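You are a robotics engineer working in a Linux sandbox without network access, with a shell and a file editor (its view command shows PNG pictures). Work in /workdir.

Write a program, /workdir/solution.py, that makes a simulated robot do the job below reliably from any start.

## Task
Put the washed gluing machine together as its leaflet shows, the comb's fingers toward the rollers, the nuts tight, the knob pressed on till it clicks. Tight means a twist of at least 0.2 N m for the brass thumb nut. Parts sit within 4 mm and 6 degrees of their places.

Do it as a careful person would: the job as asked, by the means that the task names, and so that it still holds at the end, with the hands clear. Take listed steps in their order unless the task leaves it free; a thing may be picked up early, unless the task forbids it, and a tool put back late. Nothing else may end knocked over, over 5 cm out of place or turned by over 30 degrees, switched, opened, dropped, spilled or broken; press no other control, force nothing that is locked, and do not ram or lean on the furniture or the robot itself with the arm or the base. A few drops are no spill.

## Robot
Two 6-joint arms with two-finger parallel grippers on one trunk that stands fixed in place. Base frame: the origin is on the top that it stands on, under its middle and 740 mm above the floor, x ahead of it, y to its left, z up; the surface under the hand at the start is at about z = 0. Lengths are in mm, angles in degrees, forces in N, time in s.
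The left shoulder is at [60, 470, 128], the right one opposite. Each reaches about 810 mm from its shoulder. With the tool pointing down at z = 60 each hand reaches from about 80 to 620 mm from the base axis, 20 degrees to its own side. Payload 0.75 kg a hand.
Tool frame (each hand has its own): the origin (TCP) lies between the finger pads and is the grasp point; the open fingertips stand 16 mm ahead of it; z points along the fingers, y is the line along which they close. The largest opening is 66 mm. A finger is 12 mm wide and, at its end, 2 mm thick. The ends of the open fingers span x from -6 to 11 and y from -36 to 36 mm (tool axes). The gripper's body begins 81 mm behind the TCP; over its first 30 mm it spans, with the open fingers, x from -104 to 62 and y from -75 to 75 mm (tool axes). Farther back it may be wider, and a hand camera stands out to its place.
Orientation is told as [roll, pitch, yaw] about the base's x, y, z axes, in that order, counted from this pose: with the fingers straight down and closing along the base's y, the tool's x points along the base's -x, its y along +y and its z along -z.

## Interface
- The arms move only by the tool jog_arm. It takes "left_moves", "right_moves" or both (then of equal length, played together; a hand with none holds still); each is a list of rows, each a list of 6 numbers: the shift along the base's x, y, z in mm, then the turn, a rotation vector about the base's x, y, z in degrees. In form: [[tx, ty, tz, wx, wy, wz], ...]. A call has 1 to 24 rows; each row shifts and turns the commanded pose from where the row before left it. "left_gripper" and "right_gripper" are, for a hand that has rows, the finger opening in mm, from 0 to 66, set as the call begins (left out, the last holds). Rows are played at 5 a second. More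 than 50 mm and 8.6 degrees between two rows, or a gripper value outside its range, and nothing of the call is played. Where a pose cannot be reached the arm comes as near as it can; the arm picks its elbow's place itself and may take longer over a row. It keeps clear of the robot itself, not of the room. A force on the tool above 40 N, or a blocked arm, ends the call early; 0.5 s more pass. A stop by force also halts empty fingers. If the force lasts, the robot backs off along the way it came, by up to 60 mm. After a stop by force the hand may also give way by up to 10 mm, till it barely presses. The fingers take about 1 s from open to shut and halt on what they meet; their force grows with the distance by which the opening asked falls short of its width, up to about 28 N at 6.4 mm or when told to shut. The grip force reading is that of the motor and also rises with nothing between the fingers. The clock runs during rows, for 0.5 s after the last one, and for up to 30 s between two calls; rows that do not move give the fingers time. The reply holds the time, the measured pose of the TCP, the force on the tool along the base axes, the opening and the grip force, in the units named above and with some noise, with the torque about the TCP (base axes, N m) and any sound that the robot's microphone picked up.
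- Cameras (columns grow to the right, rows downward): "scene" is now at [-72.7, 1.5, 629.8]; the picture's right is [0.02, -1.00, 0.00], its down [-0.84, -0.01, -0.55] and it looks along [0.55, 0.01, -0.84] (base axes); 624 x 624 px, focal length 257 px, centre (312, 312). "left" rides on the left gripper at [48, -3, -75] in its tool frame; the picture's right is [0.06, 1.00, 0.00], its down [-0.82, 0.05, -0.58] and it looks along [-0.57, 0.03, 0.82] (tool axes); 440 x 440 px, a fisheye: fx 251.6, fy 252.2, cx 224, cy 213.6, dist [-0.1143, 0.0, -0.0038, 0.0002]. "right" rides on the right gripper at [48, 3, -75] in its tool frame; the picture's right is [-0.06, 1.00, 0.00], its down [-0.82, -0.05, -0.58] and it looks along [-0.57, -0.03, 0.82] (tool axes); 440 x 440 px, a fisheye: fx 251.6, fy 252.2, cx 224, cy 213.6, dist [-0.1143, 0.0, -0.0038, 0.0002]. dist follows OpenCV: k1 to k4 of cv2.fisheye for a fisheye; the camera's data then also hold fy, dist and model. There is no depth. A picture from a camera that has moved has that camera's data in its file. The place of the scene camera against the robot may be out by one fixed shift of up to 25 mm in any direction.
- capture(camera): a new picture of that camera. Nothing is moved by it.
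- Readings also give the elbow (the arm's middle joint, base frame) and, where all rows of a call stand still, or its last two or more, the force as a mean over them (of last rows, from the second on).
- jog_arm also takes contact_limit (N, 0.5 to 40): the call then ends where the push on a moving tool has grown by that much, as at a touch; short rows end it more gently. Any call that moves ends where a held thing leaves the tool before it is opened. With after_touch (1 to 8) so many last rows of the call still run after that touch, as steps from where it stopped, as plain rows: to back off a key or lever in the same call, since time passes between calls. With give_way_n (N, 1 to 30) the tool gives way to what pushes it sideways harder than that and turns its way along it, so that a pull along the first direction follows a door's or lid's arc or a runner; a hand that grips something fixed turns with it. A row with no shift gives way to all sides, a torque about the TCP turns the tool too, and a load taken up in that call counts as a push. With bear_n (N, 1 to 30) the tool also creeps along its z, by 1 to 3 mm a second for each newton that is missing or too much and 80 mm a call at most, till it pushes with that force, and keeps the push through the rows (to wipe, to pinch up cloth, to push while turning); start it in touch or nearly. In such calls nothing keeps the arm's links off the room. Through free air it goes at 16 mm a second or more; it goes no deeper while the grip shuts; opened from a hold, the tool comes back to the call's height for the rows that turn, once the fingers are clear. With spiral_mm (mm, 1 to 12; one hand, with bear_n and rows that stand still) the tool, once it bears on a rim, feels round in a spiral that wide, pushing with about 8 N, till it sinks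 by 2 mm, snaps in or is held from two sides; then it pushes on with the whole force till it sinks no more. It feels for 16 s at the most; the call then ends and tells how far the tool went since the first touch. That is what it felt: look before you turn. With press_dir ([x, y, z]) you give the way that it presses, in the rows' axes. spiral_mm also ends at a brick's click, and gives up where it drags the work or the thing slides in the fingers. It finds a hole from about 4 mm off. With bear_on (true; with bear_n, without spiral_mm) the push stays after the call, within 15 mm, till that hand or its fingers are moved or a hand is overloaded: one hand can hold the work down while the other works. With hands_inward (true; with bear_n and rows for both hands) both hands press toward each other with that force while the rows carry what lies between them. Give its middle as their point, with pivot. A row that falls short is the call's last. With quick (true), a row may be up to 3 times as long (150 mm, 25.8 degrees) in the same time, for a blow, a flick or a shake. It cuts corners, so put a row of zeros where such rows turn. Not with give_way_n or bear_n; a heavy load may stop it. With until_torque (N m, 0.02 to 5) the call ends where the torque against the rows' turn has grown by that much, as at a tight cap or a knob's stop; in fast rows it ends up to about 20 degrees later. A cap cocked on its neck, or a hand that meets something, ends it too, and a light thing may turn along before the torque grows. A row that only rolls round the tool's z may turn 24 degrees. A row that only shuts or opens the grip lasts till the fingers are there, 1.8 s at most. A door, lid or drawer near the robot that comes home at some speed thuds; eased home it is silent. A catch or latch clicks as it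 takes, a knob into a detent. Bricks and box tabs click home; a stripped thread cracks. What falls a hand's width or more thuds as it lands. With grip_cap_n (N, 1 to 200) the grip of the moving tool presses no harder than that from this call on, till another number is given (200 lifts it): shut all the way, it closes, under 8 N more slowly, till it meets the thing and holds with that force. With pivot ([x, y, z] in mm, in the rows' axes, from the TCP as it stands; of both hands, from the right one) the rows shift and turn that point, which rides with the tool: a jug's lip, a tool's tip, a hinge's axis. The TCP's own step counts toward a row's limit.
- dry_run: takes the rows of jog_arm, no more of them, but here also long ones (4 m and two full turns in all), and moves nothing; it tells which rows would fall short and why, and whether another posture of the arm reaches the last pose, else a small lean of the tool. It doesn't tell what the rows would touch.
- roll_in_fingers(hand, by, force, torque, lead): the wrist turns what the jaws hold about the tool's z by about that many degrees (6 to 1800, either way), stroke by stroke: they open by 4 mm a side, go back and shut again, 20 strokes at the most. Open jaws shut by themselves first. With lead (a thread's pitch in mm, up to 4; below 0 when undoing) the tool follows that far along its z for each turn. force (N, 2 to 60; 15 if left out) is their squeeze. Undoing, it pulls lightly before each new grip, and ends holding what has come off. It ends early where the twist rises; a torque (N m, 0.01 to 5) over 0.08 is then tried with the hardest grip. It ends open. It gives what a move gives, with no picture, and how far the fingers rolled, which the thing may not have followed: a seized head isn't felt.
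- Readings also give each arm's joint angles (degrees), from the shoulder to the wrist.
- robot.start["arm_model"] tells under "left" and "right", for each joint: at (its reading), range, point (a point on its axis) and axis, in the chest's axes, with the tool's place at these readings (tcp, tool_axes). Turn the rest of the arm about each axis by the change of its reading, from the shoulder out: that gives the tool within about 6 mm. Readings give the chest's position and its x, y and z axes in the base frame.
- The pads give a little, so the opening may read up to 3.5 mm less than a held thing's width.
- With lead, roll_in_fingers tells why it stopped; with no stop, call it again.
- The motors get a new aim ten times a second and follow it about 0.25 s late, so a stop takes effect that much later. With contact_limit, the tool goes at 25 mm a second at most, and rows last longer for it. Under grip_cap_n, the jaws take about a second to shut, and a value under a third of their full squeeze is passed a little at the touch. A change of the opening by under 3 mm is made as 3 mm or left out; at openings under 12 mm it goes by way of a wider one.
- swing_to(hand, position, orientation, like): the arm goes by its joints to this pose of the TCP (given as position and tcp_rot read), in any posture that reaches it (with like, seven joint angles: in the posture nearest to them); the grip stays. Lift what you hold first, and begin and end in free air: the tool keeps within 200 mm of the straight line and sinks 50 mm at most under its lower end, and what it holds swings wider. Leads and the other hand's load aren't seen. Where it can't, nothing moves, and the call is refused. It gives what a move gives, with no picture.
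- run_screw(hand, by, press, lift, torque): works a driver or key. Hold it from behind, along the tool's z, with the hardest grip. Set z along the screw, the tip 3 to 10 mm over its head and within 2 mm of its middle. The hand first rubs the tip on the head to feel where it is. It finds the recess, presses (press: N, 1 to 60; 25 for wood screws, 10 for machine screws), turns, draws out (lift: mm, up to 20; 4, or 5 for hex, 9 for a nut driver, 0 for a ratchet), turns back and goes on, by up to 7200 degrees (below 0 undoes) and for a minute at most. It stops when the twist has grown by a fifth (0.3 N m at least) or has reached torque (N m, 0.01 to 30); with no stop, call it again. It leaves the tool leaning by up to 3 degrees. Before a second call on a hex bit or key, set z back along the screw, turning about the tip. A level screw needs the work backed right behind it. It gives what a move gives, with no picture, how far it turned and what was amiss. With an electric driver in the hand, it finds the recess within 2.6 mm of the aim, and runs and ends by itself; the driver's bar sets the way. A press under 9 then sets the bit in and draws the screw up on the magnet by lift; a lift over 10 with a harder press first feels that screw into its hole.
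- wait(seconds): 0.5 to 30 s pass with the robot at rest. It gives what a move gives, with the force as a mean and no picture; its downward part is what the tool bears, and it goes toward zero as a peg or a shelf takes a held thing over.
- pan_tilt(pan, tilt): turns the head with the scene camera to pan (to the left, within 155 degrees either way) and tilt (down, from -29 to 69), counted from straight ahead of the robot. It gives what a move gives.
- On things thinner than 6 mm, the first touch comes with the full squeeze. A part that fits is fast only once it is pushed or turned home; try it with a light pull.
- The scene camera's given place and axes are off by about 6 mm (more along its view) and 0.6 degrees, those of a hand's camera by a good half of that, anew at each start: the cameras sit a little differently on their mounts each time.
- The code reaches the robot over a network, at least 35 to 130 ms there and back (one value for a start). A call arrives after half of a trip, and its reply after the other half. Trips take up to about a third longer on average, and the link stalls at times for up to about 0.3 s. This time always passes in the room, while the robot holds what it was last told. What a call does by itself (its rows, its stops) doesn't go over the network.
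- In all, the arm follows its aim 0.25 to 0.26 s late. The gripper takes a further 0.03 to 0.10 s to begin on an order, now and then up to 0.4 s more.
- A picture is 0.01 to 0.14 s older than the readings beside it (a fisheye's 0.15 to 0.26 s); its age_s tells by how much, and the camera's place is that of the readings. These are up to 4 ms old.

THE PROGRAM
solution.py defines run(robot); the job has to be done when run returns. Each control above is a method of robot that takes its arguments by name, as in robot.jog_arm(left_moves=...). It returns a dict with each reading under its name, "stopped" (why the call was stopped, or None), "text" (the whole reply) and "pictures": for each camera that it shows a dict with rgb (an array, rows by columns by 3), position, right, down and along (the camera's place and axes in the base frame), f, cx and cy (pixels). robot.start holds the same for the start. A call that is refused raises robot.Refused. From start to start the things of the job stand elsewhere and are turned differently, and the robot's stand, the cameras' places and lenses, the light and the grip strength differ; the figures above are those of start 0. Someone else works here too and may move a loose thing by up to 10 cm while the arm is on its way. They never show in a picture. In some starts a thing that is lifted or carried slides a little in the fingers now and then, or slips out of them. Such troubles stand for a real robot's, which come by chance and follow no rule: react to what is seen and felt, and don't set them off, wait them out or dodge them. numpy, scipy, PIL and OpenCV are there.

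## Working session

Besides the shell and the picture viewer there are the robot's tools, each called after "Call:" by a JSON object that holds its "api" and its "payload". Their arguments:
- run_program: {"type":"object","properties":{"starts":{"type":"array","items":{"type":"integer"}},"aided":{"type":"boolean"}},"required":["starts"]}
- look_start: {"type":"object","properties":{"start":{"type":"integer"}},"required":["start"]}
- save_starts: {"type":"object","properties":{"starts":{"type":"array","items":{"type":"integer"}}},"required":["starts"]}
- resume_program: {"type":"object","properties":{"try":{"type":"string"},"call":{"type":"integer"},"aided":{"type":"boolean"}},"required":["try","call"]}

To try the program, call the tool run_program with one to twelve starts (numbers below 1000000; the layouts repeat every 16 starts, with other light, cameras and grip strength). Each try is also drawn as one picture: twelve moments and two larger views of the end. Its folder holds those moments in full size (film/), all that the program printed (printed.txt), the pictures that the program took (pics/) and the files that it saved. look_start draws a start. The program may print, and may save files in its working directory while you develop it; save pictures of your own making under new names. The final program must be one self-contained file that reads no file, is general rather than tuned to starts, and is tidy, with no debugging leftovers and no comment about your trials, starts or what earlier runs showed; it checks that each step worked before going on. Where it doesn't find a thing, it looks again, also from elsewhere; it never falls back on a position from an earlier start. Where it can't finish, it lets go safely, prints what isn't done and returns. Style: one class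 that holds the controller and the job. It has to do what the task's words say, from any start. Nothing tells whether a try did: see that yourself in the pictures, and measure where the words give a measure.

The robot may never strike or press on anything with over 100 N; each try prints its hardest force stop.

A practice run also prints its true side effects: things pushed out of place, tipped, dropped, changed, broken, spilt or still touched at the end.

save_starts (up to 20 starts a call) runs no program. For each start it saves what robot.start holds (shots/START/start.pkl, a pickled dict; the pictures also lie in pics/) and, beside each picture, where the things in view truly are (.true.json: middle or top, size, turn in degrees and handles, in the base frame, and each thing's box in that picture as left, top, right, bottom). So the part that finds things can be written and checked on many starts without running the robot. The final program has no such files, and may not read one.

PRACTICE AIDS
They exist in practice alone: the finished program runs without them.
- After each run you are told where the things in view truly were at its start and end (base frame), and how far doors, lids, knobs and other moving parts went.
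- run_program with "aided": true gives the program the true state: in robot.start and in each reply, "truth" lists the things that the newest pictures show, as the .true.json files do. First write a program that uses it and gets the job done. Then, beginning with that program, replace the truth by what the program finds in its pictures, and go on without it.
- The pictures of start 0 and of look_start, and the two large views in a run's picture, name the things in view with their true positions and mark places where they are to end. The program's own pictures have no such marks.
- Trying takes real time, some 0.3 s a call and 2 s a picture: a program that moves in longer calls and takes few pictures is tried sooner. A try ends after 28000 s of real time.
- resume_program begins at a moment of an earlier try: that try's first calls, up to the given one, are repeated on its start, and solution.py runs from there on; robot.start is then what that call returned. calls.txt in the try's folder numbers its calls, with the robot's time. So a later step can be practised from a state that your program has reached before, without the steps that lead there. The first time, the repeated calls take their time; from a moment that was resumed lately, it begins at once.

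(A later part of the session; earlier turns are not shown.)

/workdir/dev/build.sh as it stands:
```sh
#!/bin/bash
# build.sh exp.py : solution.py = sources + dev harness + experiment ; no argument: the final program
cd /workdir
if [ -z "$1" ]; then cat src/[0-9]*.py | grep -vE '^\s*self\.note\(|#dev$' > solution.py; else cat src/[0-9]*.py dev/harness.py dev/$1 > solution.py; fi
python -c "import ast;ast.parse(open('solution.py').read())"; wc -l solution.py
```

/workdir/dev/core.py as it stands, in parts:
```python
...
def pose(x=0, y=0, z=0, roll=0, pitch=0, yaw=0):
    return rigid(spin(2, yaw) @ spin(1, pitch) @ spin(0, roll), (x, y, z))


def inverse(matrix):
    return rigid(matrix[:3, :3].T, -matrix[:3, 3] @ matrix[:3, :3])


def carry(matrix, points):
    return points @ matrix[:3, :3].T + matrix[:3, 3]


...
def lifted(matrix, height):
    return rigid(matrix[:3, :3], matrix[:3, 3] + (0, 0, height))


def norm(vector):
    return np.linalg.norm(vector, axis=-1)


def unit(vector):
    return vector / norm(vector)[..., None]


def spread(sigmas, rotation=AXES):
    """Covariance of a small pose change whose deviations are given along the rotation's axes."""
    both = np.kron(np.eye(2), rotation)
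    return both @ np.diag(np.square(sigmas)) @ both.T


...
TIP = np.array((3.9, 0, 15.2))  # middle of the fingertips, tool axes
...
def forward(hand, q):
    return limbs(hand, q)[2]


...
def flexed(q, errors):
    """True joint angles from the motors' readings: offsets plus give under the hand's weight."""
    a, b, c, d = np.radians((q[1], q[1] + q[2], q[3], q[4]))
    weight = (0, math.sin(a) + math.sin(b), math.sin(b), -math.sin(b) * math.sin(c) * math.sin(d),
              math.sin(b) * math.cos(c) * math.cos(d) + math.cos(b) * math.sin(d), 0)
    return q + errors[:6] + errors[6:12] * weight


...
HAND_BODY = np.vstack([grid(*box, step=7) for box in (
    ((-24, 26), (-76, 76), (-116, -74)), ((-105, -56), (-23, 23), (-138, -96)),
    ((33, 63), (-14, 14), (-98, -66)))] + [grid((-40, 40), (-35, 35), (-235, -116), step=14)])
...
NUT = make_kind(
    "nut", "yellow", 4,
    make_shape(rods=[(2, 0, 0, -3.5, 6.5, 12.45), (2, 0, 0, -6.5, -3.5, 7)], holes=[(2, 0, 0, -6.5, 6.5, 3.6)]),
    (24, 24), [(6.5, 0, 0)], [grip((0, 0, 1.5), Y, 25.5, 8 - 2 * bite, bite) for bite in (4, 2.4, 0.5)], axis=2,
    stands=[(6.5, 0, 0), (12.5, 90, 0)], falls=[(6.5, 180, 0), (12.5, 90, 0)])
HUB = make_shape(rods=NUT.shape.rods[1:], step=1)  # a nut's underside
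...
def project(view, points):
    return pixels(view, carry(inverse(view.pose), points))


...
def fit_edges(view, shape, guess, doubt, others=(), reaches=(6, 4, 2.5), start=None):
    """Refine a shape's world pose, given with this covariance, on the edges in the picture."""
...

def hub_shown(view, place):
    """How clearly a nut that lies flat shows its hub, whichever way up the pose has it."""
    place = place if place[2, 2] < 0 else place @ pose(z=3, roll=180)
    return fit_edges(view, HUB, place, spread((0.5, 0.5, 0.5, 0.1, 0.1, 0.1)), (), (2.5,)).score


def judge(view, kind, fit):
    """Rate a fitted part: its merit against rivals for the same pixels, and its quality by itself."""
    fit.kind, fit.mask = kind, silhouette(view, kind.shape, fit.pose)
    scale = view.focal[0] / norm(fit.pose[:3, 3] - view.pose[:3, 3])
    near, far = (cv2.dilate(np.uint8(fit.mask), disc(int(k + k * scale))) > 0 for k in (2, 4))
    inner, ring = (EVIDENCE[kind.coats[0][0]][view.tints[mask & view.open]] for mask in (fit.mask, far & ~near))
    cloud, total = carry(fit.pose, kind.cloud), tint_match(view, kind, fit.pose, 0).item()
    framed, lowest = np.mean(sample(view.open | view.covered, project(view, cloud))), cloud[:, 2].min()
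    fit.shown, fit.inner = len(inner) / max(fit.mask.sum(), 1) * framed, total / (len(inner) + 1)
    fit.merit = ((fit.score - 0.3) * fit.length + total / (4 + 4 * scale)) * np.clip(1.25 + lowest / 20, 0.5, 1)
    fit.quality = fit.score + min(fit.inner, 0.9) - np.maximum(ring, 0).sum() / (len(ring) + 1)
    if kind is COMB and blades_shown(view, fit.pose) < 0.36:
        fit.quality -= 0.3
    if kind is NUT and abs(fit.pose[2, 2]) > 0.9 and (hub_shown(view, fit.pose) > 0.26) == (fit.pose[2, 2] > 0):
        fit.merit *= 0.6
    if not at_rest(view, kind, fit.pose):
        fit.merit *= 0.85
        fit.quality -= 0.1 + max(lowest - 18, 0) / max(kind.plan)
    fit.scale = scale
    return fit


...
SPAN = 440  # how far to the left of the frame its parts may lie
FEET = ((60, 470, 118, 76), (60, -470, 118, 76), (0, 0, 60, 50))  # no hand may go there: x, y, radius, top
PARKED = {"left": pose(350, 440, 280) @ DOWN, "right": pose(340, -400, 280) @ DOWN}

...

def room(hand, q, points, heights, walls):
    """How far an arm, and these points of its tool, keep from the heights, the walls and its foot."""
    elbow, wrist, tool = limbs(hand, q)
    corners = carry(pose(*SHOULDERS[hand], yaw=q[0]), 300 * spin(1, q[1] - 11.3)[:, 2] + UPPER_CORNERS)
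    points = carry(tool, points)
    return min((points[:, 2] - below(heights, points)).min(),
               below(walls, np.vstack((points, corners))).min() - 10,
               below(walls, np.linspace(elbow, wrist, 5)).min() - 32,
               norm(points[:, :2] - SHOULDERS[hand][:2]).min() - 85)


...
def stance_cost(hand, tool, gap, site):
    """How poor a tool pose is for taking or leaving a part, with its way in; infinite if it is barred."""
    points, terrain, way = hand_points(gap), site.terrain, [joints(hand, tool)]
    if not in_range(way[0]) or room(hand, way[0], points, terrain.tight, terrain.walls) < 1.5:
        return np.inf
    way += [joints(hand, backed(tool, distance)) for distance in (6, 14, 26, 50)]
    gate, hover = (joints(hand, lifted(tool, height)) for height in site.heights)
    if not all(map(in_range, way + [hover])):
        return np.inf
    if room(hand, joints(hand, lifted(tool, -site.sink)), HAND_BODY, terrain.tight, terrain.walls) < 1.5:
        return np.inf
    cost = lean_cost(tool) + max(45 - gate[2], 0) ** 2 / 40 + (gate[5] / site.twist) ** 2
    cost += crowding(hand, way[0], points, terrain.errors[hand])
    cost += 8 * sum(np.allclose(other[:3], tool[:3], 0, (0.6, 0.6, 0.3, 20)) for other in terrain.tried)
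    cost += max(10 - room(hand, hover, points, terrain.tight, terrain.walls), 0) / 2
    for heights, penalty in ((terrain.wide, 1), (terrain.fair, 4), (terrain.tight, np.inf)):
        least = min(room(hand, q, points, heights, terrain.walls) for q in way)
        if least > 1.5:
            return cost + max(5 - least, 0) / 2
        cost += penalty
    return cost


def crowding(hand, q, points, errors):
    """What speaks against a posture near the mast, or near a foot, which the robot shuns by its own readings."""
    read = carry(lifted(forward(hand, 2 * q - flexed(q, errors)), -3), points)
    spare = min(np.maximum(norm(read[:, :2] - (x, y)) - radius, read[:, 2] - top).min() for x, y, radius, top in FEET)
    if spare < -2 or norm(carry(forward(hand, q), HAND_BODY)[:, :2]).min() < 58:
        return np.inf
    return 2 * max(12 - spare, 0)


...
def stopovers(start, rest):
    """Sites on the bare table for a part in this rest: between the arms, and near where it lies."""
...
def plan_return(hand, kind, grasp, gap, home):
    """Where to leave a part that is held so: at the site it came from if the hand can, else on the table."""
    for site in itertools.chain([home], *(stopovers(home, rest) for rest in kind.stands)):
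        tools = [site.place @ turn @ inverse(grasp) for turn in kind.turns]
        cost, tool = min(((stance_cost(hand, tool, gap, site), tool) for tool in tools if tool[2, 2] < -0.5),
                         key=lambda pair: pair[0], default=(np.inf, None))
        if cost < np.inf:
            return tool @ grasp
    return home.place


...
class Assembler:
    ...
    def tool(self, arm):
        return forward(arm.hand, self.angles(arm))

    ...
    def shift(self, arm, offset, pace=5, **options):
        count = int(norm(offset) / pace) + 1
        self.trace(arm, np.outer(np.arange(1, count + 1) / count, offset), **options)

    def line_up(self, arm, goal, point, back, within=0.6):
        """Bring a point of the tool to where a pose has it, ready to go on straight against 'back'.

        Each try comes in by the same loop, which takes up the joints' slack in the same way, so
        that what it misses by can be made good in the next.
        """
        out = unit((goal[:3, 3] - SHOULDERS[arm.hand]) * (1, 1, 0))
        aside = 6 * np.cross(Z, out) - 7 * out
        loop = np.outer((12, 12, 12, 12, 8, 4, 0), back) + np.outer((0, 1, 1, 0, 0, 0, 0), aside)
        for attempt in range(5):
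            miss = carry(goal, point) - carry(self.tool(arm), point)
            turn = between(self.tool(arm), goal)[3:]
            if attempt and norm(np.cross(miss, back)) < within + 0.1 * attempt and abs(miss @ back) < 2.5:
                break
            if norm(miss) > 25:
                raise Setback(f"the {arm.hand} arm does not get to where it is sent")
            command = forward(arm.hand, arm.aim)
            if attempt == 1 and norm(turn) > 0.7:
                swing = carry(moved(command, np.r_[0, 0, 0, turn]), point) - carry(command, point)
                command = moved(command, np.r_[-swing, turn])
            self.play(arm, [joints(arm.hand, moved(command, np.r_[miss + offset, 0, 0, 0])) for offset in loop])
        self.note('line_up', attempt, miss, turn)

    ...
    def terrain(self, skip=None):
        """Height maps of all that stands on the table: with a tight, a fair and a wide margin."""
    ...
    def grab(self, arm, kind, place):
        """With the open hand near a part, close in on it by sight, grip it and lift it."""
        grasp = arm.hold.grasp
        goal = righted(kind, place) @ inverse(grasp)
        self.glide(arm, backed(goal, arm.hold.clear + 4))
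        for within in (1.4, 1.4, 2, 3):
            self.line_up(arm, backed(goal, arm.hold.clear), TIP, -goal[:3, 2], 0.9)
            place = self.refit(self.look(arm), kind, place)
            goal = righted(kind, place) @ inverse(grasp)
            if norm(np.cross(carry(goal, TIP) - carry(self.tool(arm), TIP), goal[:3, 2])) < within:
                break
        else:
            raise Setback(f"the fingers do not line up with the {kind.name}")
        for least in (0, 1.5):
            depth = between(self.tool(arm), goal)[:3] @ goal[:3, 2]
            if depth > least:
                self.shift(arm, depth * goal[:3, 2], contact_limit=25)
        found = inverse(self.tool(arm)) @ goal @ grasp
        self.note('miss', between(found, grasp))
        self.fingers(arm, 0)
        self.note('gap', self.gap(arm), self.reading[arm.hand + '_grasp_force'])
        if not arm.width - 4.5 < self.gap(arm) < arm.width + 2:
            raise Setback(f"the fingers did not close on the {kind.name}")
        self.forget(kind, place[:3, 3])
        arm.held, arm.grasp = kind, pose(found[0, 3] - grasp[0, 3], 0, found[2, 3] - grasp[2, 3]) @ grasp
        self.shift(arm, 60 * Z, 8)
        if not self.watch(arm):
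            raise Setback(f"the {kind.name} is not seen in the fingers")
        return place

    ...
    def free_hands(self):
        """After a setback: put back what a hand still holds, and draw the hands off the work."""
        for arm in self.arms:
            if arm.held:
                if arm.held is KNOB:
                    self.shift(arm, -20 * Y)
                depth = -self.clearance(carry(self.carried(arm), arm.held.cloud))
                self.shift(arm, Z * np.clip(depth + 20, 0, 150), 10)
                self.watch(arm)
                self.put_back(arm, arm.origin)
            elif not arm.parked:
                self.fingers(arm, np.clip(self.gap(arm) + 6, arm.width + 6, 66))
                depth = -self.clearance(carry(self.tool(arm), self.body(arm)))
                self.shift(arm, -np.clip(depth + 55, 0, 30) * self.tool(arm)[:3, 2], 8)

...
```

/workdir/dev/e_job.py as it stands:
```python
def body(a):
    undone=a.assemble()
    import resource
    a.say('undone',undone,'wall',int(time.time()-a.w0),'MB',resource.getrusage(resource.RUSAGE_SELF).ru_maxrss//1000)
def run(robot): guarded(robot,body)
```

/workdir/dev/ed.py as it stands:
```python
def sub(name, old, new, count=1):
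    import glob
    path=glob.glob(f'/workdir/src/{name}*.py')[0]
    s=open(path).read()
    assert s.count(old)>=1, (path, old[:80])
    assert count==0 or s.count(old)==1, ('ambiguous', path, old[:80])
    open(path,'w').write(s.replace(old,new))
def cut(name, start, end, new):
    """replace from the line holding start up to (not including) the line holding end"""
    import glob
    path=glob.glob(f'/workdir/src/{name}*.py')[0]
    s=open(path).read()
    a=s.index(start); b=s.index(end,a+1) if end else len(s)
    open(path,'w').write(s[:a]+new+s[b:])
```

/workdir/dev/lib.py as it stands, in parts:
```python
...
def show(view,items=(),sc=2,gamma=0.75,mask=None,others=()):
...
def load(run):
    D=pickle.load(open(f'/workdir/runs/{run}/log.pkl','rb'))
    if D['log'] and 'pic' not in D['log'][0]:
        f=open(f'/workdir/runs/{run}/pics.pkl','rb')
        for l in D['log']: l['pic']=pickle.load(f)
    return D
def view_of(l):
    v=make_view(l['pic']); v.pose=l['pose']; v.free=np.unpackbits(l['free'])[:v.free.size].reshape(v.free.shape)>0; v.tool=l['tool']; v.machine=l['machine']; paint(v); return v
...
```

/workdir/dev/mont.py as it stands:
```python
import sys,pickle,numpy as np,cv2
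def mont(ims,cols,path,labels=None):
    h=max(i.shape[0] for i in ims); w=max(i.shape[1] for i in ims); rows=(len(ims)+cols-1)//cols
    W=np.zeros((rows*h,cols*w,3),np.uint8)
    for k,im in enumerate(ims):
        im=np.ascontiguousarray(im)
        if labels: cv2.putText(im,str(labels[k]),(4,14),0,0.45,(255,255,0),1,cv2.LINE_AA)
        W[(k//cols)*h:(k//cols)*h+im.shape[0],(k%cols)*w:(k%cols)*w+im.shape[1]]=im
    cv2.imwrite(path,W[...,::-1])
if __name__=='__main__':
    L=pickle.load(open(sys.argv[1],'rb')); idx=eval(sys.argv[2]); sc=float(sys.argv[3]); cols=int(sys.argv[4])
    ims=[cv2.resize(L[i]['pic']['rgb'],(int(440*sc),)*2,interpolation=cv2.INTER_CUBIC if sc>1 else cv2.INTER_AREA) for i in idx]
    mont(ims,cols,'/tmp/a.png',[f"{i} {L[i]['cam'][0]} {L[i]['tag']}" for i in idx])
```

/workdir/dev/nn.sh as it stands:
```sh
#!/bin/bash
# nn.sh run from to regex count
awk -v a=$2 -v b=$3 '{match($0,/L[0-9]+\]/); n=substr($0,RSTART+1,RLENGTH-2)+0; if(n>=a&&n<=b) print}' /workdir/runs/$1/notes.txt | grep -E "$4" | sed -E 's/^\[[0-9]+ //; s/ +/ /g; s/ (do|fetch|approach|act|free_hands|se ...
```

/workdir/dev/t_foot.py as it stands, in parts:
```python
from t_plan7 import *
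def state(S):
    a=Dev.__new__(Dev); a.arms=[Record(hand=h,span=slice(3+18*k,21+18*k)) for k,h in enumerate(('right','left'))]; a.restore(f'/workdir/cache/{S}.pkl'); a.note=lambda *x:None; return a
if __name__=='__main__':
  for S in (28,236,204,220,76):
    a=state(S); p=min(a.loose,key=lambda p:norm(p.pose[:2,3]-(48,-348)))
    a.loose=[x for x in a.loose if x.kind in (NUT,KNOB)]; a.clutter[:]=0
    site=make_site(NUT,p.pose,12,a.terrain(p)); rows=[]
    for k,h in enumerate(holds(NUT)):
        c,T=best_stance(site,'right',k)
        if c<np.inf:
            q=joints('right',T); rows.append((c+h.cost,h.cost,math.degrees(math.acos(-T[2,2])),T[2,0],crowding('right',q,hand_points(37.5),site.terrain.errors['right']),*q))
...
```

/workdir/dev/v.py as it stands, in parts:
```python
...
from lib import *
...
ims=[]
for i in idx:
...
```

```bash
cd /workdir/dev; cat > t_e.py <<'E'
from ed import *
sub('40','''FEET = ((60, 470, 118, 76), (60, -470, 118, 76), (0, 0, 60, 50))  # no hand may go there: x, y, radius, top
''','''FEET = (  # the robot halts a hand this near to a level disc of this middle and radius
    (75, (60, 470, 50), 43), (75, (60, -470, 50), 43), (32, (0, 0, 20), 28))
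''')
sub('40','''def room(hand, q''','''def off_feet(point):
    """The level way out from the foot that a point is beside; zero if there is none."""
    outs = [((point - middle) * (1, 1, 0), near + radius) for near, middle, radius in FEET]
    return sum(unit(out) * (norm(out) < width + 22) for out, width in outs)


def room(hand, q''')
cut('45','    spare = min(np.maximum(norm(read','        return np.inf\n    return 2 * max(12','''    spare = min(np.hypot(np.maximum(norm(read[:, :2] - (x, y)) - radius, 0), read[:, 2] - z).min() - near
                for near, (x, y, z), radius in FEET)
    if spare < -5 or norm(carry(forward(hand, q), HAND_BODY)[:, :2]).min() < 58:
''')
sub('45','''    read = carry(lifted(forward(hand, 2 * q - flexed(q, errors)), -3), points)
''','''    read = carry(forward(hand, 2 * q - flexed(q, errors)), points)
''')
sub('45','''    cost += crowding(hand, way[0], points, terrain.errors[hand])
''','''    cost += max(crowding(hand, q, points, terrain.errors[hand]) for q in way[::3])
''')
sub('45','''    for site in itertools.chain([home], *(stopovers(home, rest) for rest in kind.stands)):
''','''    homes = [] if off_feet(home.place[:3, 3]).any() else [home]
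    for site in itertools.chain(homes, *(stopovers(home, rest) for rest in kind.stands)):
''')
sub('60','''        self.shift(arm, 60 * Z, 8)
        if not self.watch''','''        self.lift(arm, 60)
        if not self.watch''')
sub('60','''                self.shift(arm, Z * np.clip(depth + 20, 0, 150), 10)
''','''                self.lift(arm, np.clip(depth + 20, 0, 150))
''')
sub('50','''    def line_up(self''','''    def lift(self, arm, height):
        self.shift(arm, height * Z + 0.8 * min(height, 60) * off_feet(carry(self.tool(arm), TIP)), 8)

    def line_up(self''')
E
python t_e.py; python t_foot.py
```

```text
28 [  48.12 -347.74    6.47] [ 0.35 -0.09 -0.18 -1.44  0.12 -1.18]
[[ 19.20   0.00  36.04   0.59  12.63 100.35  14.31 130.89  -2.94  70.77  -2.77]
 [ 20.59   0.00  27.04   0.45  16.41  99.75   6.42 135.61  -2.68  64.93  -3.52]
 [ 21.16   3.20  36.04   0.59  12.04 100.36  14.18 130.64  -2.92  71.14  -2.78]
 [ 22.45   3.20  27.04   0.45  15.79  99.77   6.24 135.38  -2.66  65.34  -3.53]
 [ 22.53   0.00  45.04   0.71  13.03 100.77  21.94 126.39  -3.11  76.65  -2.24]
 [ 24.00   7.00  36.04   0.59  11.25 100.39  14.03 130.35  -2.90  71.58  -2.79]]
236 [  48.50 -347.67    6.51] [ 0.36 -0.01 -0.18 -1.43  0.19 -1.16]
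[[ 18.73   0.00  36.07   0.59  12.15 100.25  14.34 130.87  -2.99  70.79  -2.83]
 [ 20.17   0.00  27.07   0.46  15.99  99.65   6.45 135.59  -2.73  64.95  -3.60]
 [ 20.69   3.20  36.07   0.59  11.56 100.27  14.21 130.63  -2.97  71.16  -2.84]
 [ 22.02   3.20  27.07   0.46  15.35  99.66   6.27 135.36  -2.71  65.36  -3.61]
 [ 22.04   0.00  45.07   0.71  12.53 100.69  21.96 126.37  -3.17  76.67  -2.29]
 [ 23.53   7.00  36.07   0.59  10.78 100.29  14.06 130.33  -2.95  71.60  -2.85]]
204 [  48.65 -347.72    6.53] [ 0.31 -0.05 -0.21 -1.39  0.23 -1.36]
[[ 18.72   0.00  35.89   0.59  12.20 100.19  14.17 130.98  -3.00  70.67  -2.89]
 [ 20.30   0.00  26.89   0.45  16.17  99.58   6.27 135.69  -2.72  64.84  -3.67]
 [ 20.69   3.20  35.89   0.59  11.62 100.21  14.04 130.73  -2.98  71.05  -2.90]
 [ 21.98   0.00  44.89   0.71  12.54 100.64  21.81 126.47  -3.18  76.55  -2.34]
 [ 22.12   3.20  26.89   0.45  15.51  99.59   6.09 135.47  -2.71  65.25  -3.68]
 [ 23.56   7.00  35.89   0.59  10.86 100.23  13.89 130.44  -2.96  71.49  -2.91]]
220 [  47.59 -347.57    6.46] [ 0.36 -0.01 -0.36 -1.39  0.36 -0.94]
[[ 19.02   0.00  35.95   0.59  12.47 100.46  14.27 130.88  -2.87  70.73  -2.70]
 [ 20.71   0.00  26.95   0.45  16.56  99.88   6.38 135.60  -2.61  64.89  -3.44]
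 [ 20.96   3.20  35.95   0.59  11.86 100.47  14.14 130.63  -2.85  71.11  -2.71]
 [ 22.21   0.00  44.95   0.71  12.74 100.87  21.90 126.37  -3.03  76.62  -2.19]
 [ 22.52   3.20  26.95   0.45  15.88  99.89   6.20 135.37  -2.59  65.30  -3.45]
 [ 23.82   7.00  35.95   0.59  11.11 100.49  13.99 130.34  -2.83  71.55  -2.72]]
76 [  48.65 -348.05    6.55] [ 0.40  0.08 -0.40 -1.49  0.35 -1.33]
[[ 20.84   0.00  36.10   0.59  14.27 100.19  14.30 130.93  -2.97  70.79  -2.93]
 [ 22.46   0.00  27.10   0.46  18.29  99.57   6.40 135.64  -2.70  64.97  -3.71]
 [ 22.78   3.20  36.10   0.59  13.66 100.20  14.17 130.69  -2.96  71.17  -2.94]
 [ 24.06   0.00  45.10   0.71  14.56 100.63  21.94 126.44  -3.15  76.67  -2.38]
 [ 24.28   3.20  27.10   0.46  17.62  99.58   6.23 135.41  -2.68  65.38  -3.72]
 [ 25.67   7.00  36.10   0.59  12.91 100.23  14.02 130.39  -2.93  71.61  -2.95]]
```

```bash
cd /workdir/dev; for r in 052_start203 052_start22 052_start26; do grep -B6 -E "SETBACK" ../runs/$r/notes.txt | grep -E "PLAN|hold|SETB|miss|gap|--" | sed -E 's/^\[[0-9]+ [0-9]+s //; s/ +/ /g' | cut -c1-150; done; echo; ./nn.sh 052_start23 36 70 "PLAN|SETB|set " 40 150
```

```text
L26] miss [-1.22 -0.05 -0.03 0.54 0.07 -0.31]
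L26] gap 24.3 26.3
L27] hold 0.74 76 [-1.47 0.39 0.81 0.11 1.67 -0.11] frame 0.00 0
L27] SETBACK the nut slipped out of the right hand set_down:1703 travel:1438 follow:1318 play:2224 play:1291
L37] miss [-1.17 2.79 -0.19 -0.31 0.37 0.26]
L37] gap 24.5 30.0
L38] hold 0.60 118 [-0.03 -0.18 -1.54 0.05 -2.28 0.05] frame 0.77 424
L38] SETBACK no free way for the left arm fetch:1783 set_down:1703 travel:1437
--
L50] miss [-0.52 -1.19 -0.92 0.38 -0.35 -0.66]
L50] gap 24.8 29.7
L51] hold 0.71 73 [ 0.36 0.07 -0.22 0.30 -1.07 0.30] frame 0.73 432
L51] SETBACK the nut slipped out of the right hand fetch:1783 set_down:1703 travel:1438 follow:1318 play:2224 play:1291
--
L64] miss [ 1.24 0.34 0.11 -0.31 -0.34 0.21]
L64] gap 0.0 21.7
L64] SETBACK the fingers did not close on the nut take:1673 grab:1650
L28] miss [-0.02 -0.55 -0.89 -0.00 -0.01 0.22]
L28] gap 24.2 28.9
L29] hold 0.74 77 [ 0.23 0.44 -0.24 0.02 0.70 -0.02] frame 0.62 46
L29] SETBACK the nut slipped out of the right hand set_down:1703 travel:1438 follow:1318 play:2224 play:1291
--
L89] miss [-0.26 -0.79 0.35 -1.04 -0.20 -0.71]
L89] gap 24.4 28.9
L89] SETBACK the nut slipped out of the left hand take:1673 grab:1653 shift:1335 trace:1330 play:2224 play:1291
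--
L139] miss [ 0.65 0.21 -0.84 -0.29 -0.75 -0.05]
L139] gap 24.6 29.0
L140] hold 0.77 78 [ 0.16 0.17 -1.64 -0.14 0.93 0.14] frame 0.00 0
L141] hold 0.76 79 [-0.03 -0.07 0.13 -0.06 -0.02 0.06] frame 0.77 212
L141] SETBACK the nut slipped out of the right hand set_down:1705 glide:1325 follow:1318 play:2224 play:1291

292s L36] PLAN nut left 180.0 False [ 98.87 107.05 6.95] tool z [ 0.49 -0.48 -0.73] x [ 0.51 -0.52 0.69]
326s L40] set [-0.75 0.78 2.14 -0.20 0.19 0.07] [-0.3, 3.1, 4.9]
329s L41] PLAN nut right 35.01 False [ 94.75 -111.41 15.00] tool z [-0.64 -0.33 -0.70] x [ 0.62 0.32 -0.72]
383s L45] set [ 1.29 -0.17 -2.87 0.25 -0.43 -0.53] [-0.2, 1.9, 2.2]
387s L46] PLAN nut left 1.75 True [151.29 -0.17 6.50] tool z [ 0.00 0.00 -1.00] x [-0.26 0.97 0.00]
399s L47] PLAN nut right 176.4 False [150.56 1.62 9.43] tool z [-0.18 0.65 -0.74] x [-0.19 0.71 0.68]
440s L51] set [ 1.47 1.71 1.28 0.87 -0.34 -0.02] [0.4, -0.7, 4.1]
444s L52] PLAN nut left 36.8 False [182.84 115.88 14.31] tool z [ 0.28 0.70 -0.66] x [-0.33 -0.57 -0.75]
467s L53] PLAN nut left 6.39 False [181.26 111.38 14.46] tool z [ 0.26 0.21 -0.94] x [0.46 0.83 0.31]
517s L58] set [ 2.39 -0.11 1.38 -0.34 -0.75 0.34] [-1.5, 2.6, 9.8]
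521s L59] PLAN nut left 47.02 False [181.38 110.68 12.95] tool z [ 0.15 0.72 -0.67] x [-0.21 0.69 0.69]
560s L63] set [ 2.57 -1.68 2.30 -0.83 -0.74 0.20] [-2.7, 3.2, 9.5]
564s L64] SETBACK the nut cannot be got into a good hold
572s L65] PLAN nut left 1.21 True [103.27 106.92 7.81] tool z [-0.02 0.01 -1.00] x [-0.87 0.50 0.02]
597s L69] set [ 0.62 -5.39 1.04 -0.56 -0.50 0.13] [-0.1, 0.4, 1.3]
601s L70] PLAN nut right 30.22 False [ 132.97 -252.95 6.20] tool z [ 0.68 -0.18 -0.71] x [-0.68 0.18 -0.71]
```

```bash
cd /workdir/dev; python v.py 052_start23 "[38,39,41,42,43,44,45,46,47,48,52,53]" 2 4 "(80,260,125,325)"
```

```text
(no output)
```

View /tmp/a.png

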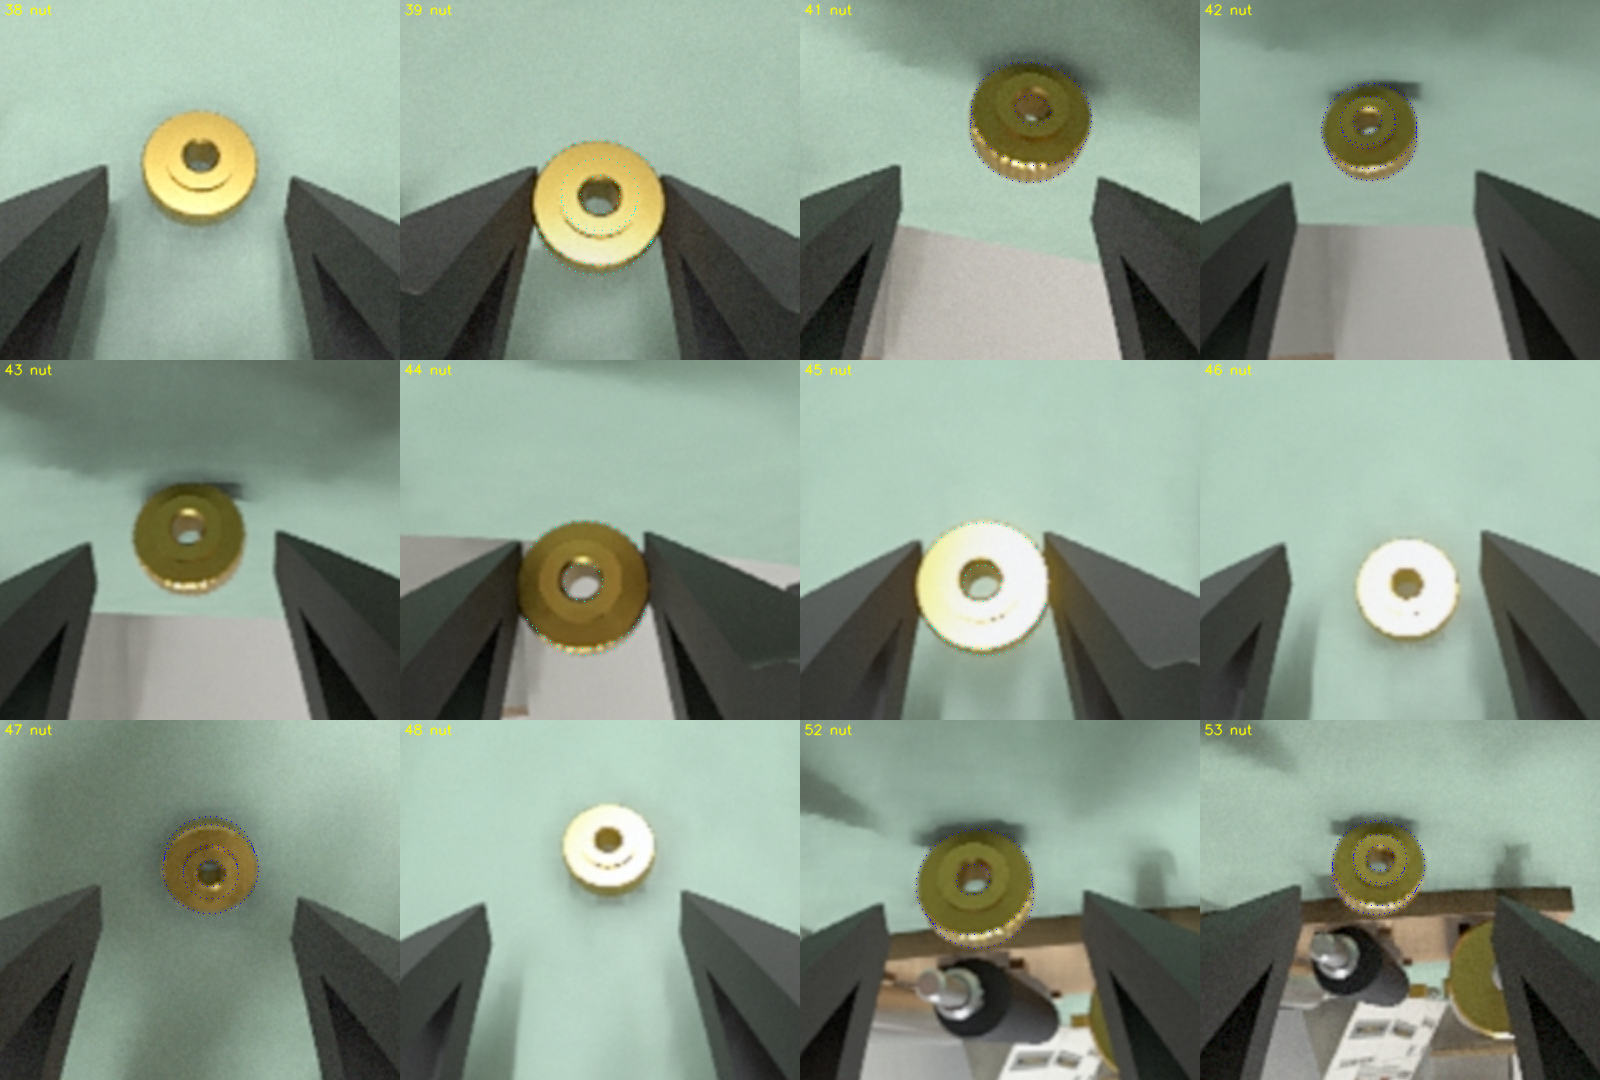

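```bash
cd /workdir/dev; cat > t_e.py <<'E'
from ed import *
cut('35','def hub_shown(view, place):','def judge(','''def wrong_way_round(view, place):
    """Whether a nut's face in view belies its pose, by showing a hub or by showing none."""
    facing = unit(carry(inverse(place), view.pose[:3, 3]))[2]
    place = place @ pose(z=3, roll=180) if facing > 0 else place
    hub = fit_edges(view, HUB, place, spread((0.5, 0.5, 0.5, 0.1, 0.1, 0.1)), (), (2.5,))
    view.hub = facing, hub.score  #dev
    return abs(facing) > 0.5 and (hub.score > 0.26) == (facing > 0)


''')
sub('35','''    if kind is NUT and abs(fit.pose[2, 2]) > 0.9 and (hub_shown(view, fit.pose) > 0.26) == (fit.pose[2, 2] > 0):''','''    if kind is NUT and wrong_way_round(view, fit.pose):''')
E
python t_e.py; cat > t_hub2.py <<'E'
from lib import *
rows=[]
for run in ('052_start23','052_start26','052_start203','052_start22'):
    D=load(run)
    for i,l in enumerate(D['log']):
        for n,T,q in l.get('found',[]):
            if n=='nut' and abs(T[2,2])<.3 and i>26:
                v=view_of(l); d=norm(T[:3,3]-v.pose[:3,3])
                if d<175:
                    wrong_way_round(v,T); u=project(v,T[:3,3]).astype(int); s=int(252/d*19)
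                    if abs(v.hub[0])>.5 and u.min()>s: rows.append((v.hub[1],v.hub[0],cv2.resize(show(v,[],1)[u[1]-s:u[1]+s,u[0]-s:u[0]+s],(110,110))))
rows.sort(key=lambda r:r[0]); print(len(rows))
mont([r[2] for r in rows],14,'/tmp/a.png',['%.2f %.1f'%r[:2] for r in rows])
E
python t_hub2.py
```

```text
64
```

View /tmp/a.png

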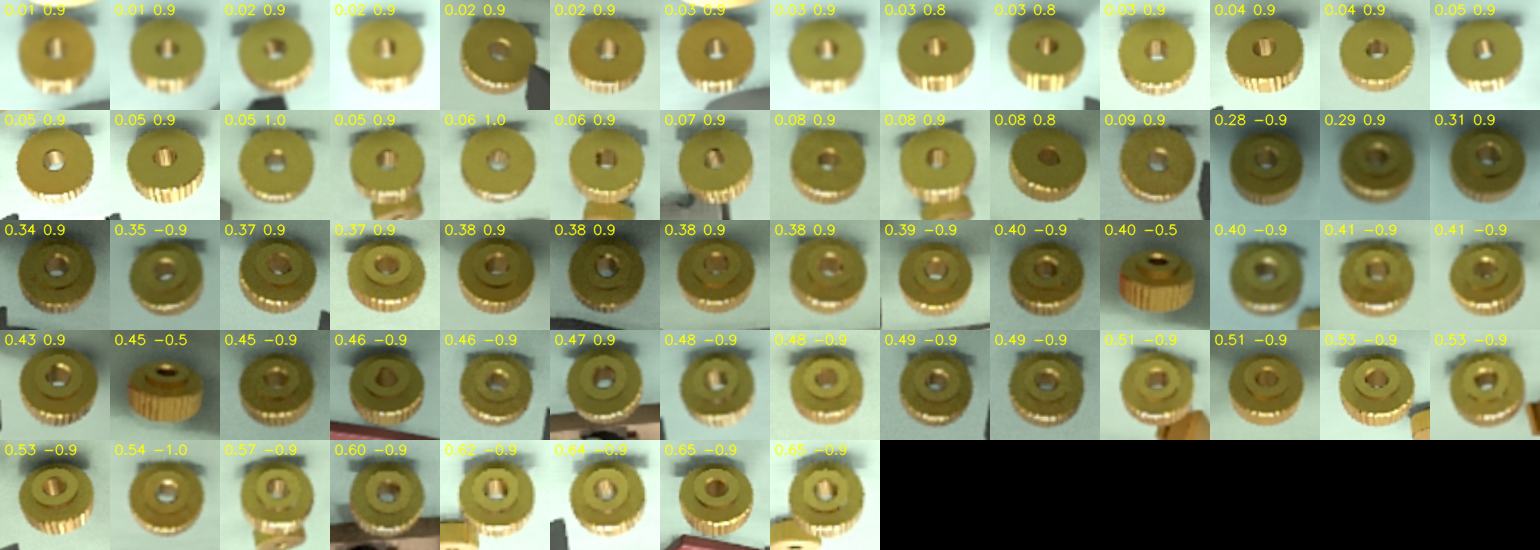

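```bash
cd /workdir
dev/build.sh e_job.py; rm -f runs/01*/pics.pkl runs/02*/pics.pkl
```

```text
2251 solution.py
```

Call:
{"api": "run_program", "payload": {"starts": [236,252,268,284,245,247,253,254,248]}}

```text
start 236: the program ran to its end; ended at 1827 s after 937 calls; force stops 0; side effects: none; picture: runs/054_start236/film.png
truly, at the start (base frame, mm): 
truly, at the end (base frame, mm): glue pan middle [200.0, -49.0, 22.0], turned 90.0 degrees; bronze half bearing middle [200.0, -150.0, 44.0], turned -90.0 degrees; white spacer block middle [200.0, -150.0, 73.0], turned 90.0 degrees; bronze half bearing middle [200.0, -150.0, 102.0], turned -90.0 degrees; black cap bar middle [200.0, 50.0, 117.0], turned -90.0 degrees; white spacer block middle [200.0, 50.0, 73.0], turned 90.0 degrees; black cap bar middle [200.0, -150.0, 117.0], turned -90.0 degrees; brass glue roller middle [200.0, -56.0, 52.0], turned 180.0 degrees; rubber feed roller middle [200.0, -48.0, 94.0], turned 180.0 degrees; steel metering roller middle [242.0, -50.0, 52.0], turned 180.0 degrees; pick-off comb middle [162.0, -49.0, 67.0], turned -90.0 degrees; brass thumb nut middle [175.0, 50.0, 130.0], turned -82.0 degrees; brass thumb nut middle [175.0, -150.0, 130.0], turned -166.0 degrees; brass thumb nut middle [225.0, -150.0, 130.0], turned -111.0 degrees; brass thumb nut middle [225.0, 50.0, 130.0], turned 28.0 degrees; black winding knob middle [199.0, -177.0, 52.0], turned 0.0 degrees
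[52 189s cpu90] complete [200.00 -50.00]
[937 1827s cpu258] undone [] wall 1842 MB 365

start 252: the program ran to its end; ended at 1860 s after 969 calls; force stops 0; side effects: none; picture: runs/054_start252/film.png
truly, at the start (base frame, mm): 
truly, at the end (base frame, mm): glue pan middle [201.0, -49.0, 22.0], turned 90.0 degrees; white spacer block middle [200.0, -150.0, 73.0], turned 90.0 degrees; bronze half bearing middle [200.0, -150.0, 102.0], turned -90.0 degrees; black cap bar middle [200.0, -150.0, 117.0], turned 90.0 degrees; white spacer block middle [200.0, 51.0, 73.0], turned 90.0 degrees; bronze half bearing middle [200.0, 50.0, 102.0], turned 90.0 degrees; black cap bar middle [201.0, 50.0, 117.0], turned 90.0 degrees; brass glue roller middle [200.0, -56.0, 52.0], turned -180.0 degrees; rubber feed roller middle [200.0, -51.0, 94.0], turned -180.0 degrees; steel metering roller middle [242.0, -50.0, 52.0], turned -180.0 degrees; pick-off comb middle [163.0, -50.0, 67.0], turned -90.0 degrees; brass thumb nut middle [175.0, 50.0, 130.0], turned -97.0 degrees; brass thumb nut middle [175.0, -150.0, 130.0], turned 179.0 degrees; brass thumb nut middle [225.0, -150.0, 130.0], turned -92.0 degrees; brass thumb nut middle [225.0, 50.0, 130.0], turned 2.0 degrees; black winding knob middle [201.0, -177.0, 52.0], turned 0.0 degrees
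[58 229s cpu117] complete [200.00 -51.00]
[969 1860s cpu276] undone [] wall 1976 MB 362

start 268: the program ran to its end; ended at 1825 s after 942 calls; force stops 0; side effects: none; picture: runs/054_start268/film.png
truly, at the start (base frame, mm): 
truly, at the end (base frame, mm): glue pan middle [201.0, -49.0, 22.0], turned 90.0 degrees; bronze half bearing middle [200.0, -150.0, 44.0], turned -90.0 degrees; white spacer block middle [200.0, -150.0, 73.0], turned 90.0 degrees; bronze half bearing middle [200.0, -150.0, 102.0], turned -90.0 degrees; black cap bar middle [200.0, 50.0, 117.0], turned -90.0 degrees; white spacer block middle [200.0, 50.0, 73.0], turned 90.0 degrees; black cap bar middle [200.0, -150.0, 117.0], turned -90.0 degrees; brass glue roller middle [200.0, -56.0, 52.0], turned -180.0 degrees; rubber feed roller middle [200.0, -51.0, 94.0], turned -180.0 degrees; steel metering roller middle [242.0, -50.0, 52.0], turned 180.0 degrees; pick-off comb middle [163.0, -50.0, 67.0], turned -90.0 degrees; brass thumb nut middle [225.0, -150.0, 130.0], turned -107.0 degrees; brass thumb nut middle [175.0, -150.0, 130.0], turned -169.0 degrees; brass thumb nut middle [225.0, 50.0, 130.0], turned -172.0 degrees; brass thumb nut middle [175.0, 50.0, 130.0], turned 42.0 degrees; black winding knob middle [201.0, -177.0, 52.0], turned 0.0 degrees
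[54 198s cpu96] complete [200.00 -51.00]
[942 1824s cpu260] undone [] wall 1832 MB 373

start 284: the program ran to its end; ended at 1791 s after 905 calls; force stops 0; side effects: none; picture: runs/054_start284/film.png
truly, at the start (base frame, mm): 
truly, at the end (base frame, mm): glue pan middle [201.0, -49.0, 22.0], turned 90.0 degrees; white spacer block middle [200.0, -150.0, 73.0], turned 90.0 degrees; bronze half bearing middle [200.0, -150.0, 102.0], turned -90.0 degrees; black cap bar middle [200.0, 50.0, 117.0], turned -90.0 degrees; white spacer block middle [200.0, 50.0, 73.0], turned 90.0 degrees; bronze half bearing middle [200.0, 50.0, 102.0], turned 90.0 degrees; black cap bar middle [200.0, -150.0, 117.0], turned -89.0 degrees; brass glue roller middle [200.0, -56.0, 52.0], turned -180.0 degrees; rubber feed roller middle [200.0, -49.0, 94.0], turned -180.0 degrees; steel metering roller middle [242.0, -50.0, 52.0], turned -180.0 degrees; pick-off comb middle [163.0, -50.0, 67.0], turned -90.0 degrees; brass thumb nut middle [175.0, 50.0, 130.0], turned -100.0 degrees; brass thumb nut middle [175.0, -150.0, 130.0], turned 176.0 degrees; brass thumb nut middle [225.0, -150.0, 130.0], turned -144.0 degrees; brass thumb nut middle [225.0, 50.0, 130.0], turned -4.0 degrees; black winding knob middle [201.0, -177.0, 52.0], turned 0.0 degrees
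[58 213s cpu104] complete [200.00 -51.00]
Setback: the bearing does not lie where it was seen.
Setback: the ends of the knob are not seen.
[905 1791s cpu310] undone [] wall 1917 MB 364

start 245: the program ran to its end; ended at 3698 s after 1690 calls; force stops 1, the hardest at 40 N; side effects: none; picture: runs/054_start245/film.png
truly, at the start (base frame, mm): glue pan middle [474.0, 17.0, 14.0], turned -94.0 degrees; bronze half bearing middle [491.0, -535.0, 8.0], turned 41.0 degrees; white spacer block middle [269.0, -450.0, 21.0], turned -48.0 degrees; bronze half bearing middle [306.0, -320.0, 8.0], turned -71.0 degrees; black cap bar middle [444.0, -149.0, 6.0], turned 47.0 degrees; bronze half bearing middle [256.0, -213.0, 8.0], turned -90.0 degrees; white spacer block middle [217.0, -95.0, 21.0], turned -174.0 degrees; bronze half bearing middle [150.0, -363.0, 8.0], turned -96.0 degrees; black cap bar middle [381.0, -390.0, 6.0], turned 122.0 degrees; brass glue roller middle [180.0, 287.0, 38.0], turned 175.0 degrees; rubber feed roller middle [250.0, 288.0, 28.0], turned 175.0 degrees; steel metering roller middle [310.0, 282.0, 27.0], turned 175.0 degrees; pick-off comb middle [452.0, 310.0, 19.0], turned 18.0 degrees; brass thumb nut middle [369.0, -519.0, 7.0], turned -155.0 degrees; brass thumb nut middle [127.0, -86.0, 7.0], turned 8.0 degrees; brass thumb nut middle [229.0, -255.0, 7.0], turned -76.0 degrees
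truly, at the end (base frame, mm): glue pan middle [300.0, -49.0, 22.0], turned -90.0 degrees; bronze half bearing middle [300.0, -150.0, 102.0], turned 90.0 degrees; white spacer block middle [300.0, 50.0, 73.0], turned 90.0 degrees; bronze half bearing middle [300.0, -150.0, 44.0], turned 90.0 degrees; black cap bar middle [300.0, -151.0, 117.0], turned -90.0 degrees; white spacer block middle [300.0, -150.0, 73.0], turned 90.0 degrees; bronze half bearing middle [300.0, 50.0, 102.0], turned -90.0 degrees; black cap bar middle [300.0, 49.0, 117.0], turned -90.0 degrees; brass glue roller middle [300.0, -59.0, 52.0], turned -180.0 degrees; rubber feed roller middle [300.0, -48.0, 94.0], turned -180.0 degrees; steel metering roller middle [342.0, -51.0, 52.0], turned 0.0 degrees; pick-off comb middle [263.0, -50.0, 67.0], turned -90.0 degrees; brass thumb nut middle [275.0, 50.0, 130.0], turned -148.0 degrees; brass thumb nut middle [271.0, -9.0, 77.0], turned -102.0 degrees; brass thumb nut middle [325.0, -150.0, 130.0], turned -67.0 degrees; brass thumb nut middle [325.0, 50.0, 130.0], turned 12.0 degrees
[55 185s cpu86] complete [305.00 -53.00]
Setback: the bearing slipped out of the right hand.
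Setback: the bearing slipped out of the left hand.
Setback: the nut slipped out of the left hand.
Setback: the left arm was halted: stopped in row 1 (left hand): the force on the tool passed its limit at 40 N (the readings are from after the stop); the commanded pose is now the measured one.
Setback: no nut is seen within reach.
Setback: no nut is seen within reach.
Setback: no nut is seen within reach.
Setback: no nut is seen within reach.
Setback: no nut is seen within reach.
Setback: no nut is seen within reach.
Setback: no nut is seen within reach.
Setback: no nut is seen within reach.
Setback: no nut is seen within reach.
Setback: no nut is seen within reach.
[1690 3698s cpu1268] undone [16, 17] wall 4010 MB 368

start 247: the program ran to its end; ended at 1783 s after 953 calls; force stops 0; side effects: none; picture: runs/054_start247/film.png
truly, at the start (base frame, mm): 
truly, at the end (base frame, mm): glue pan middle [301.0, -50.0, 22.0], turned 90.0 degrees; white spacer block middle [300.0, -150.0, 73.0], turned 90.0 degrees; bronze half bearing middle [300.0, 50.0, 102.0], turned 90.0 degrees; black cap bar middle [299.0, -150.0, 117.0], turned 90.0 degrees; bronze half bearing middle [300.0, 50.0, 44.0], turned 90.0 degrees; white spacer block middle [300.0, 50.0, 73.0], turned -90.0 degrees; bronze half bearing middle [300.0, -150.0, 102.0], turned -90.0 degrees; black cap bar middle [301.0, 50.0, 117.0], turned -90.0 degrees; brass glue roller middle [300.0, -56.0, 52.0], turned -180.0 degrees; rubber feed roller middle [300.0, -50.0, 94.0], turned 180.0 degrees; steel metering roller middle [342.0, -51.0, 52.0], turned -180.0 degrees; pick-off comb middle [263.0, -49.0, 67.0], turned -90.0 degrees; brass thumb nut middle [325.0, 50.0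, 130.0], turned 77.0 degrees; brass thumb nut middle [325.0, -150.0, 130.0], turned 150.0 degrees; brass thumb nut middle [275.0, 50.0, 130.0], turned -112.0 degrees; brass thumb nut middle [275.0, -150.0, 130.0], turned -136.0 degrees
[58 199s cpu94] complete [294.00 -50.00]
[953 1783s cpu271] undone [] wall 1855 MB 362

start 253: the program ran to its end; ended at 2106 s after 1086 calls; force stops 0; side effects: none; picture: runs/054_start253/film.png
truly, at the start (base frame, mm): 
truly, at the end (base frame, mm): glue pan middle [301.0, -1.0, 22.0], turned -90.0 degrees; bronze half bearing middle [300.0, 100.0, 44.0], turned 90.0 degrees; white spacer block middle [300.0, -100.0, 73.0], turned -90.0 degrees; bronze half bearing middle [300.0, -100.0, 102.0], turned -90.0 degrees; black cap bar middle [300.0, -101.0, 117.0], turned 90.0 degrees; white spacer block middle [300.0, 100.0, 73.0], turned -90.0 degrees; bronze half bearing middle [300.0, 100.0, 102.0], turned 90.0 degrees; black cap bar middle [300.0, 100.0, 117.0], turned -89.0 degrees; brass glue roller middle [301.0, -6.0, 52.0], turned -180.0 degrees; rubber feed roller middle [300.0, -1.0, 94.0], turned -180.0 degrees; steel metering roller middle [342.0, -1.0, 52.0], turned 180.0 degrees; pick-off comb middle [262.0, 0.0, 67.0], turned -90.0 degrees; brass thumb nut middle [325.0, 100.0, 130.0], turned 106.0 degrees; brass thumb nut middle [325.0, -100.0, 130.0], turned -133.0 degrees; brass thumb nut middle [275.0, -100.0, 130.0], turned 0.0 degrees; brass thumb nut middle [275.0, 100.0, 130.0], turned -146.0 degrees
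[61 209s cpu100] complete [296.00  -3.00]
[1086 2106s cpu447] undone [] wall 2353 MB 369

start 254: the program ran to its end; ended at 1862 s after 1028 calls; force stops 0; side effects: none; picture: runs/054_start254/film.png
truly, at the start (base frame, mm): glue pan middle [362.0, -109.0, 14.0], turned 103.0 degrees; bronze half bearing middle [101.0, -326.0, 8.0], turned -40.0 degrees; white spacer block middle [268.0, -544.0, 21.0], turned -92.0 degrees; bronze half bearing middle [21.0, -292.0, 8.0], turned -89.0 degrees; black cap bar middle [199.0, -318.0, 6.0], turned 10.0 degrees; bronze half bearing middle [514.0, -420.0, 8.0], turned -150.0 degrees; white spacer block middle [203.0, -236.0, 21.0], turned 41.0 degrees; bronze half bearing middle [235.0, -446.0, 8.0], turned -85.0 degrees; black cap bar middle [239.0, -397.0, 6.0], turned -82.0 degrees; brass glue roller middle [145.0, 218.0, 38.0], turned -164.0 degrees; rubber feed roller middle [210.0, 245.0, 28.0], turned -164.0 degrees; steel metering roller middle [267.0, 262.0, 27.0], turned -164.0 degrees; pick-off comb middle [403.0, 299.0, 19.0], turned 6.0 degrees; brass thumb nut middle [28.0, -224.0, 7.0], turned 136.0 degrees; brass thumb nut middle [367.0, -480.0, 7.0], turned -19.0 degrees; brass thumb nut middle [150.0, -357.0, 7.0], turned -89.0 degrees
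truly, at the end (base frame, mm): glue pan middle [201.0, -49.0, 22.0], turned 90.0 degrees; white spacer block middle [200.0, 50.0, 73.0], turned 90.0 degrees; bronze half bearing middle [200.0, -150.0, 102.0], turned 90.0 degrees; black cap bar middle [199.0, -151.0, 117.0], turned -90.0 degrees; bronze half bearing middle [200.0, 50.0, 44.0], turned 90.0 degrees; white spacer block middle [200.0, -150.0, 73.0], turned -90.0 degrees; bronze half bearing middle [200.0, 50.0, 102.0], turned 90.0 degrees; black cap bar middle [201.0, 50.0, 117.0], turned 89.0 degrees; brass glue roller middle [200.0, -56.0, 52.0], turned -180.0 degrees; rubber feed roller middle [201.0, -51.0, 94.0], turned -180.0 degrees; steel metering roller middle [242.0, -51.0, 52.0], turned -180.0 degrees; pick-off comb middle [163.0, -51.0, 67.0], turned -90.0 degrees; brass thumb nut middle [175.0, 50.0, 130.0], turned 96.0 degrees; brass thumb nut middle [225.0, 50.0, 130.0], turned 43.0 degrees; brass thumb nut middle [175.0, -150.0, 130.0], turned -141.0 degrees; brass thumb nut middle [225.0, -150.0, 130.0], turned 15.0 degrees
[52 176s cpu84] complete [201.00 -49.00]
[1028 1862s cpu244] undone [] wall 1901 MB 384

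start 248: the program ran to its end; ended at 2289 s after 1127 calls; force stops 0; side effects: none; picture: runs/054_start248/film.png
truly, at the start (base frame, mm): 
truly, at the end (base frame, mm): glue pan middle [200.0, 1.0, 22.0], turned -90.0 degrees; bronze half bearing middle [200.0, 100.0, 44.0], turned -90.0 degrees; white spacer block middle [200.0, 100.0, 73.0], turned -90.0 degrees; bronze half bearing middle [200.0, -100.0, 102.0], turned -90.0 degrees; black cap bar middle [200.0, -100.0, 117.0], turned 90.0 degrees; white spacer block middle [200.0, -100.0, 73.0], turned 90.0 degrees; bronze half bearing middle [200.0, 100.0, 102.0], turned -90.0 degrees; black cap bar middle [199.0, 100.0, 117.0], turned -90.0 degrees; brass glue roller middle [200.0, -6.0, 52.0], turned -180.0 degrees; rubber feed roller middle [200.0, 0.0, 94.0], turned 0.0 degrees; steel metering roller middle [242.0, 0.0, 52.0], turned 180.0 degrees; pick-off comb middle [163.0, 0.0, 67.0], turned -90.0 degrees; brass thumb nut middle [225.0, 100.0, 130.0], turned 17.0 degrees; brass thumb nut middle [175.0, -100.0, 130.0], turned 37.0 degrees; brass thumb nut middle [175.0, 100.0, 130.0], turned -122.0 degrees; brass thumb nut middle [225.0, -100.0, 130.0], turned -175.0 degrees
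[57 212s cpu105] complete [199.00   2.00]
Setback: the nut has swung round in the fingers.
[1127 2289s cpu540] undone [] wall 2506 MB 375
```

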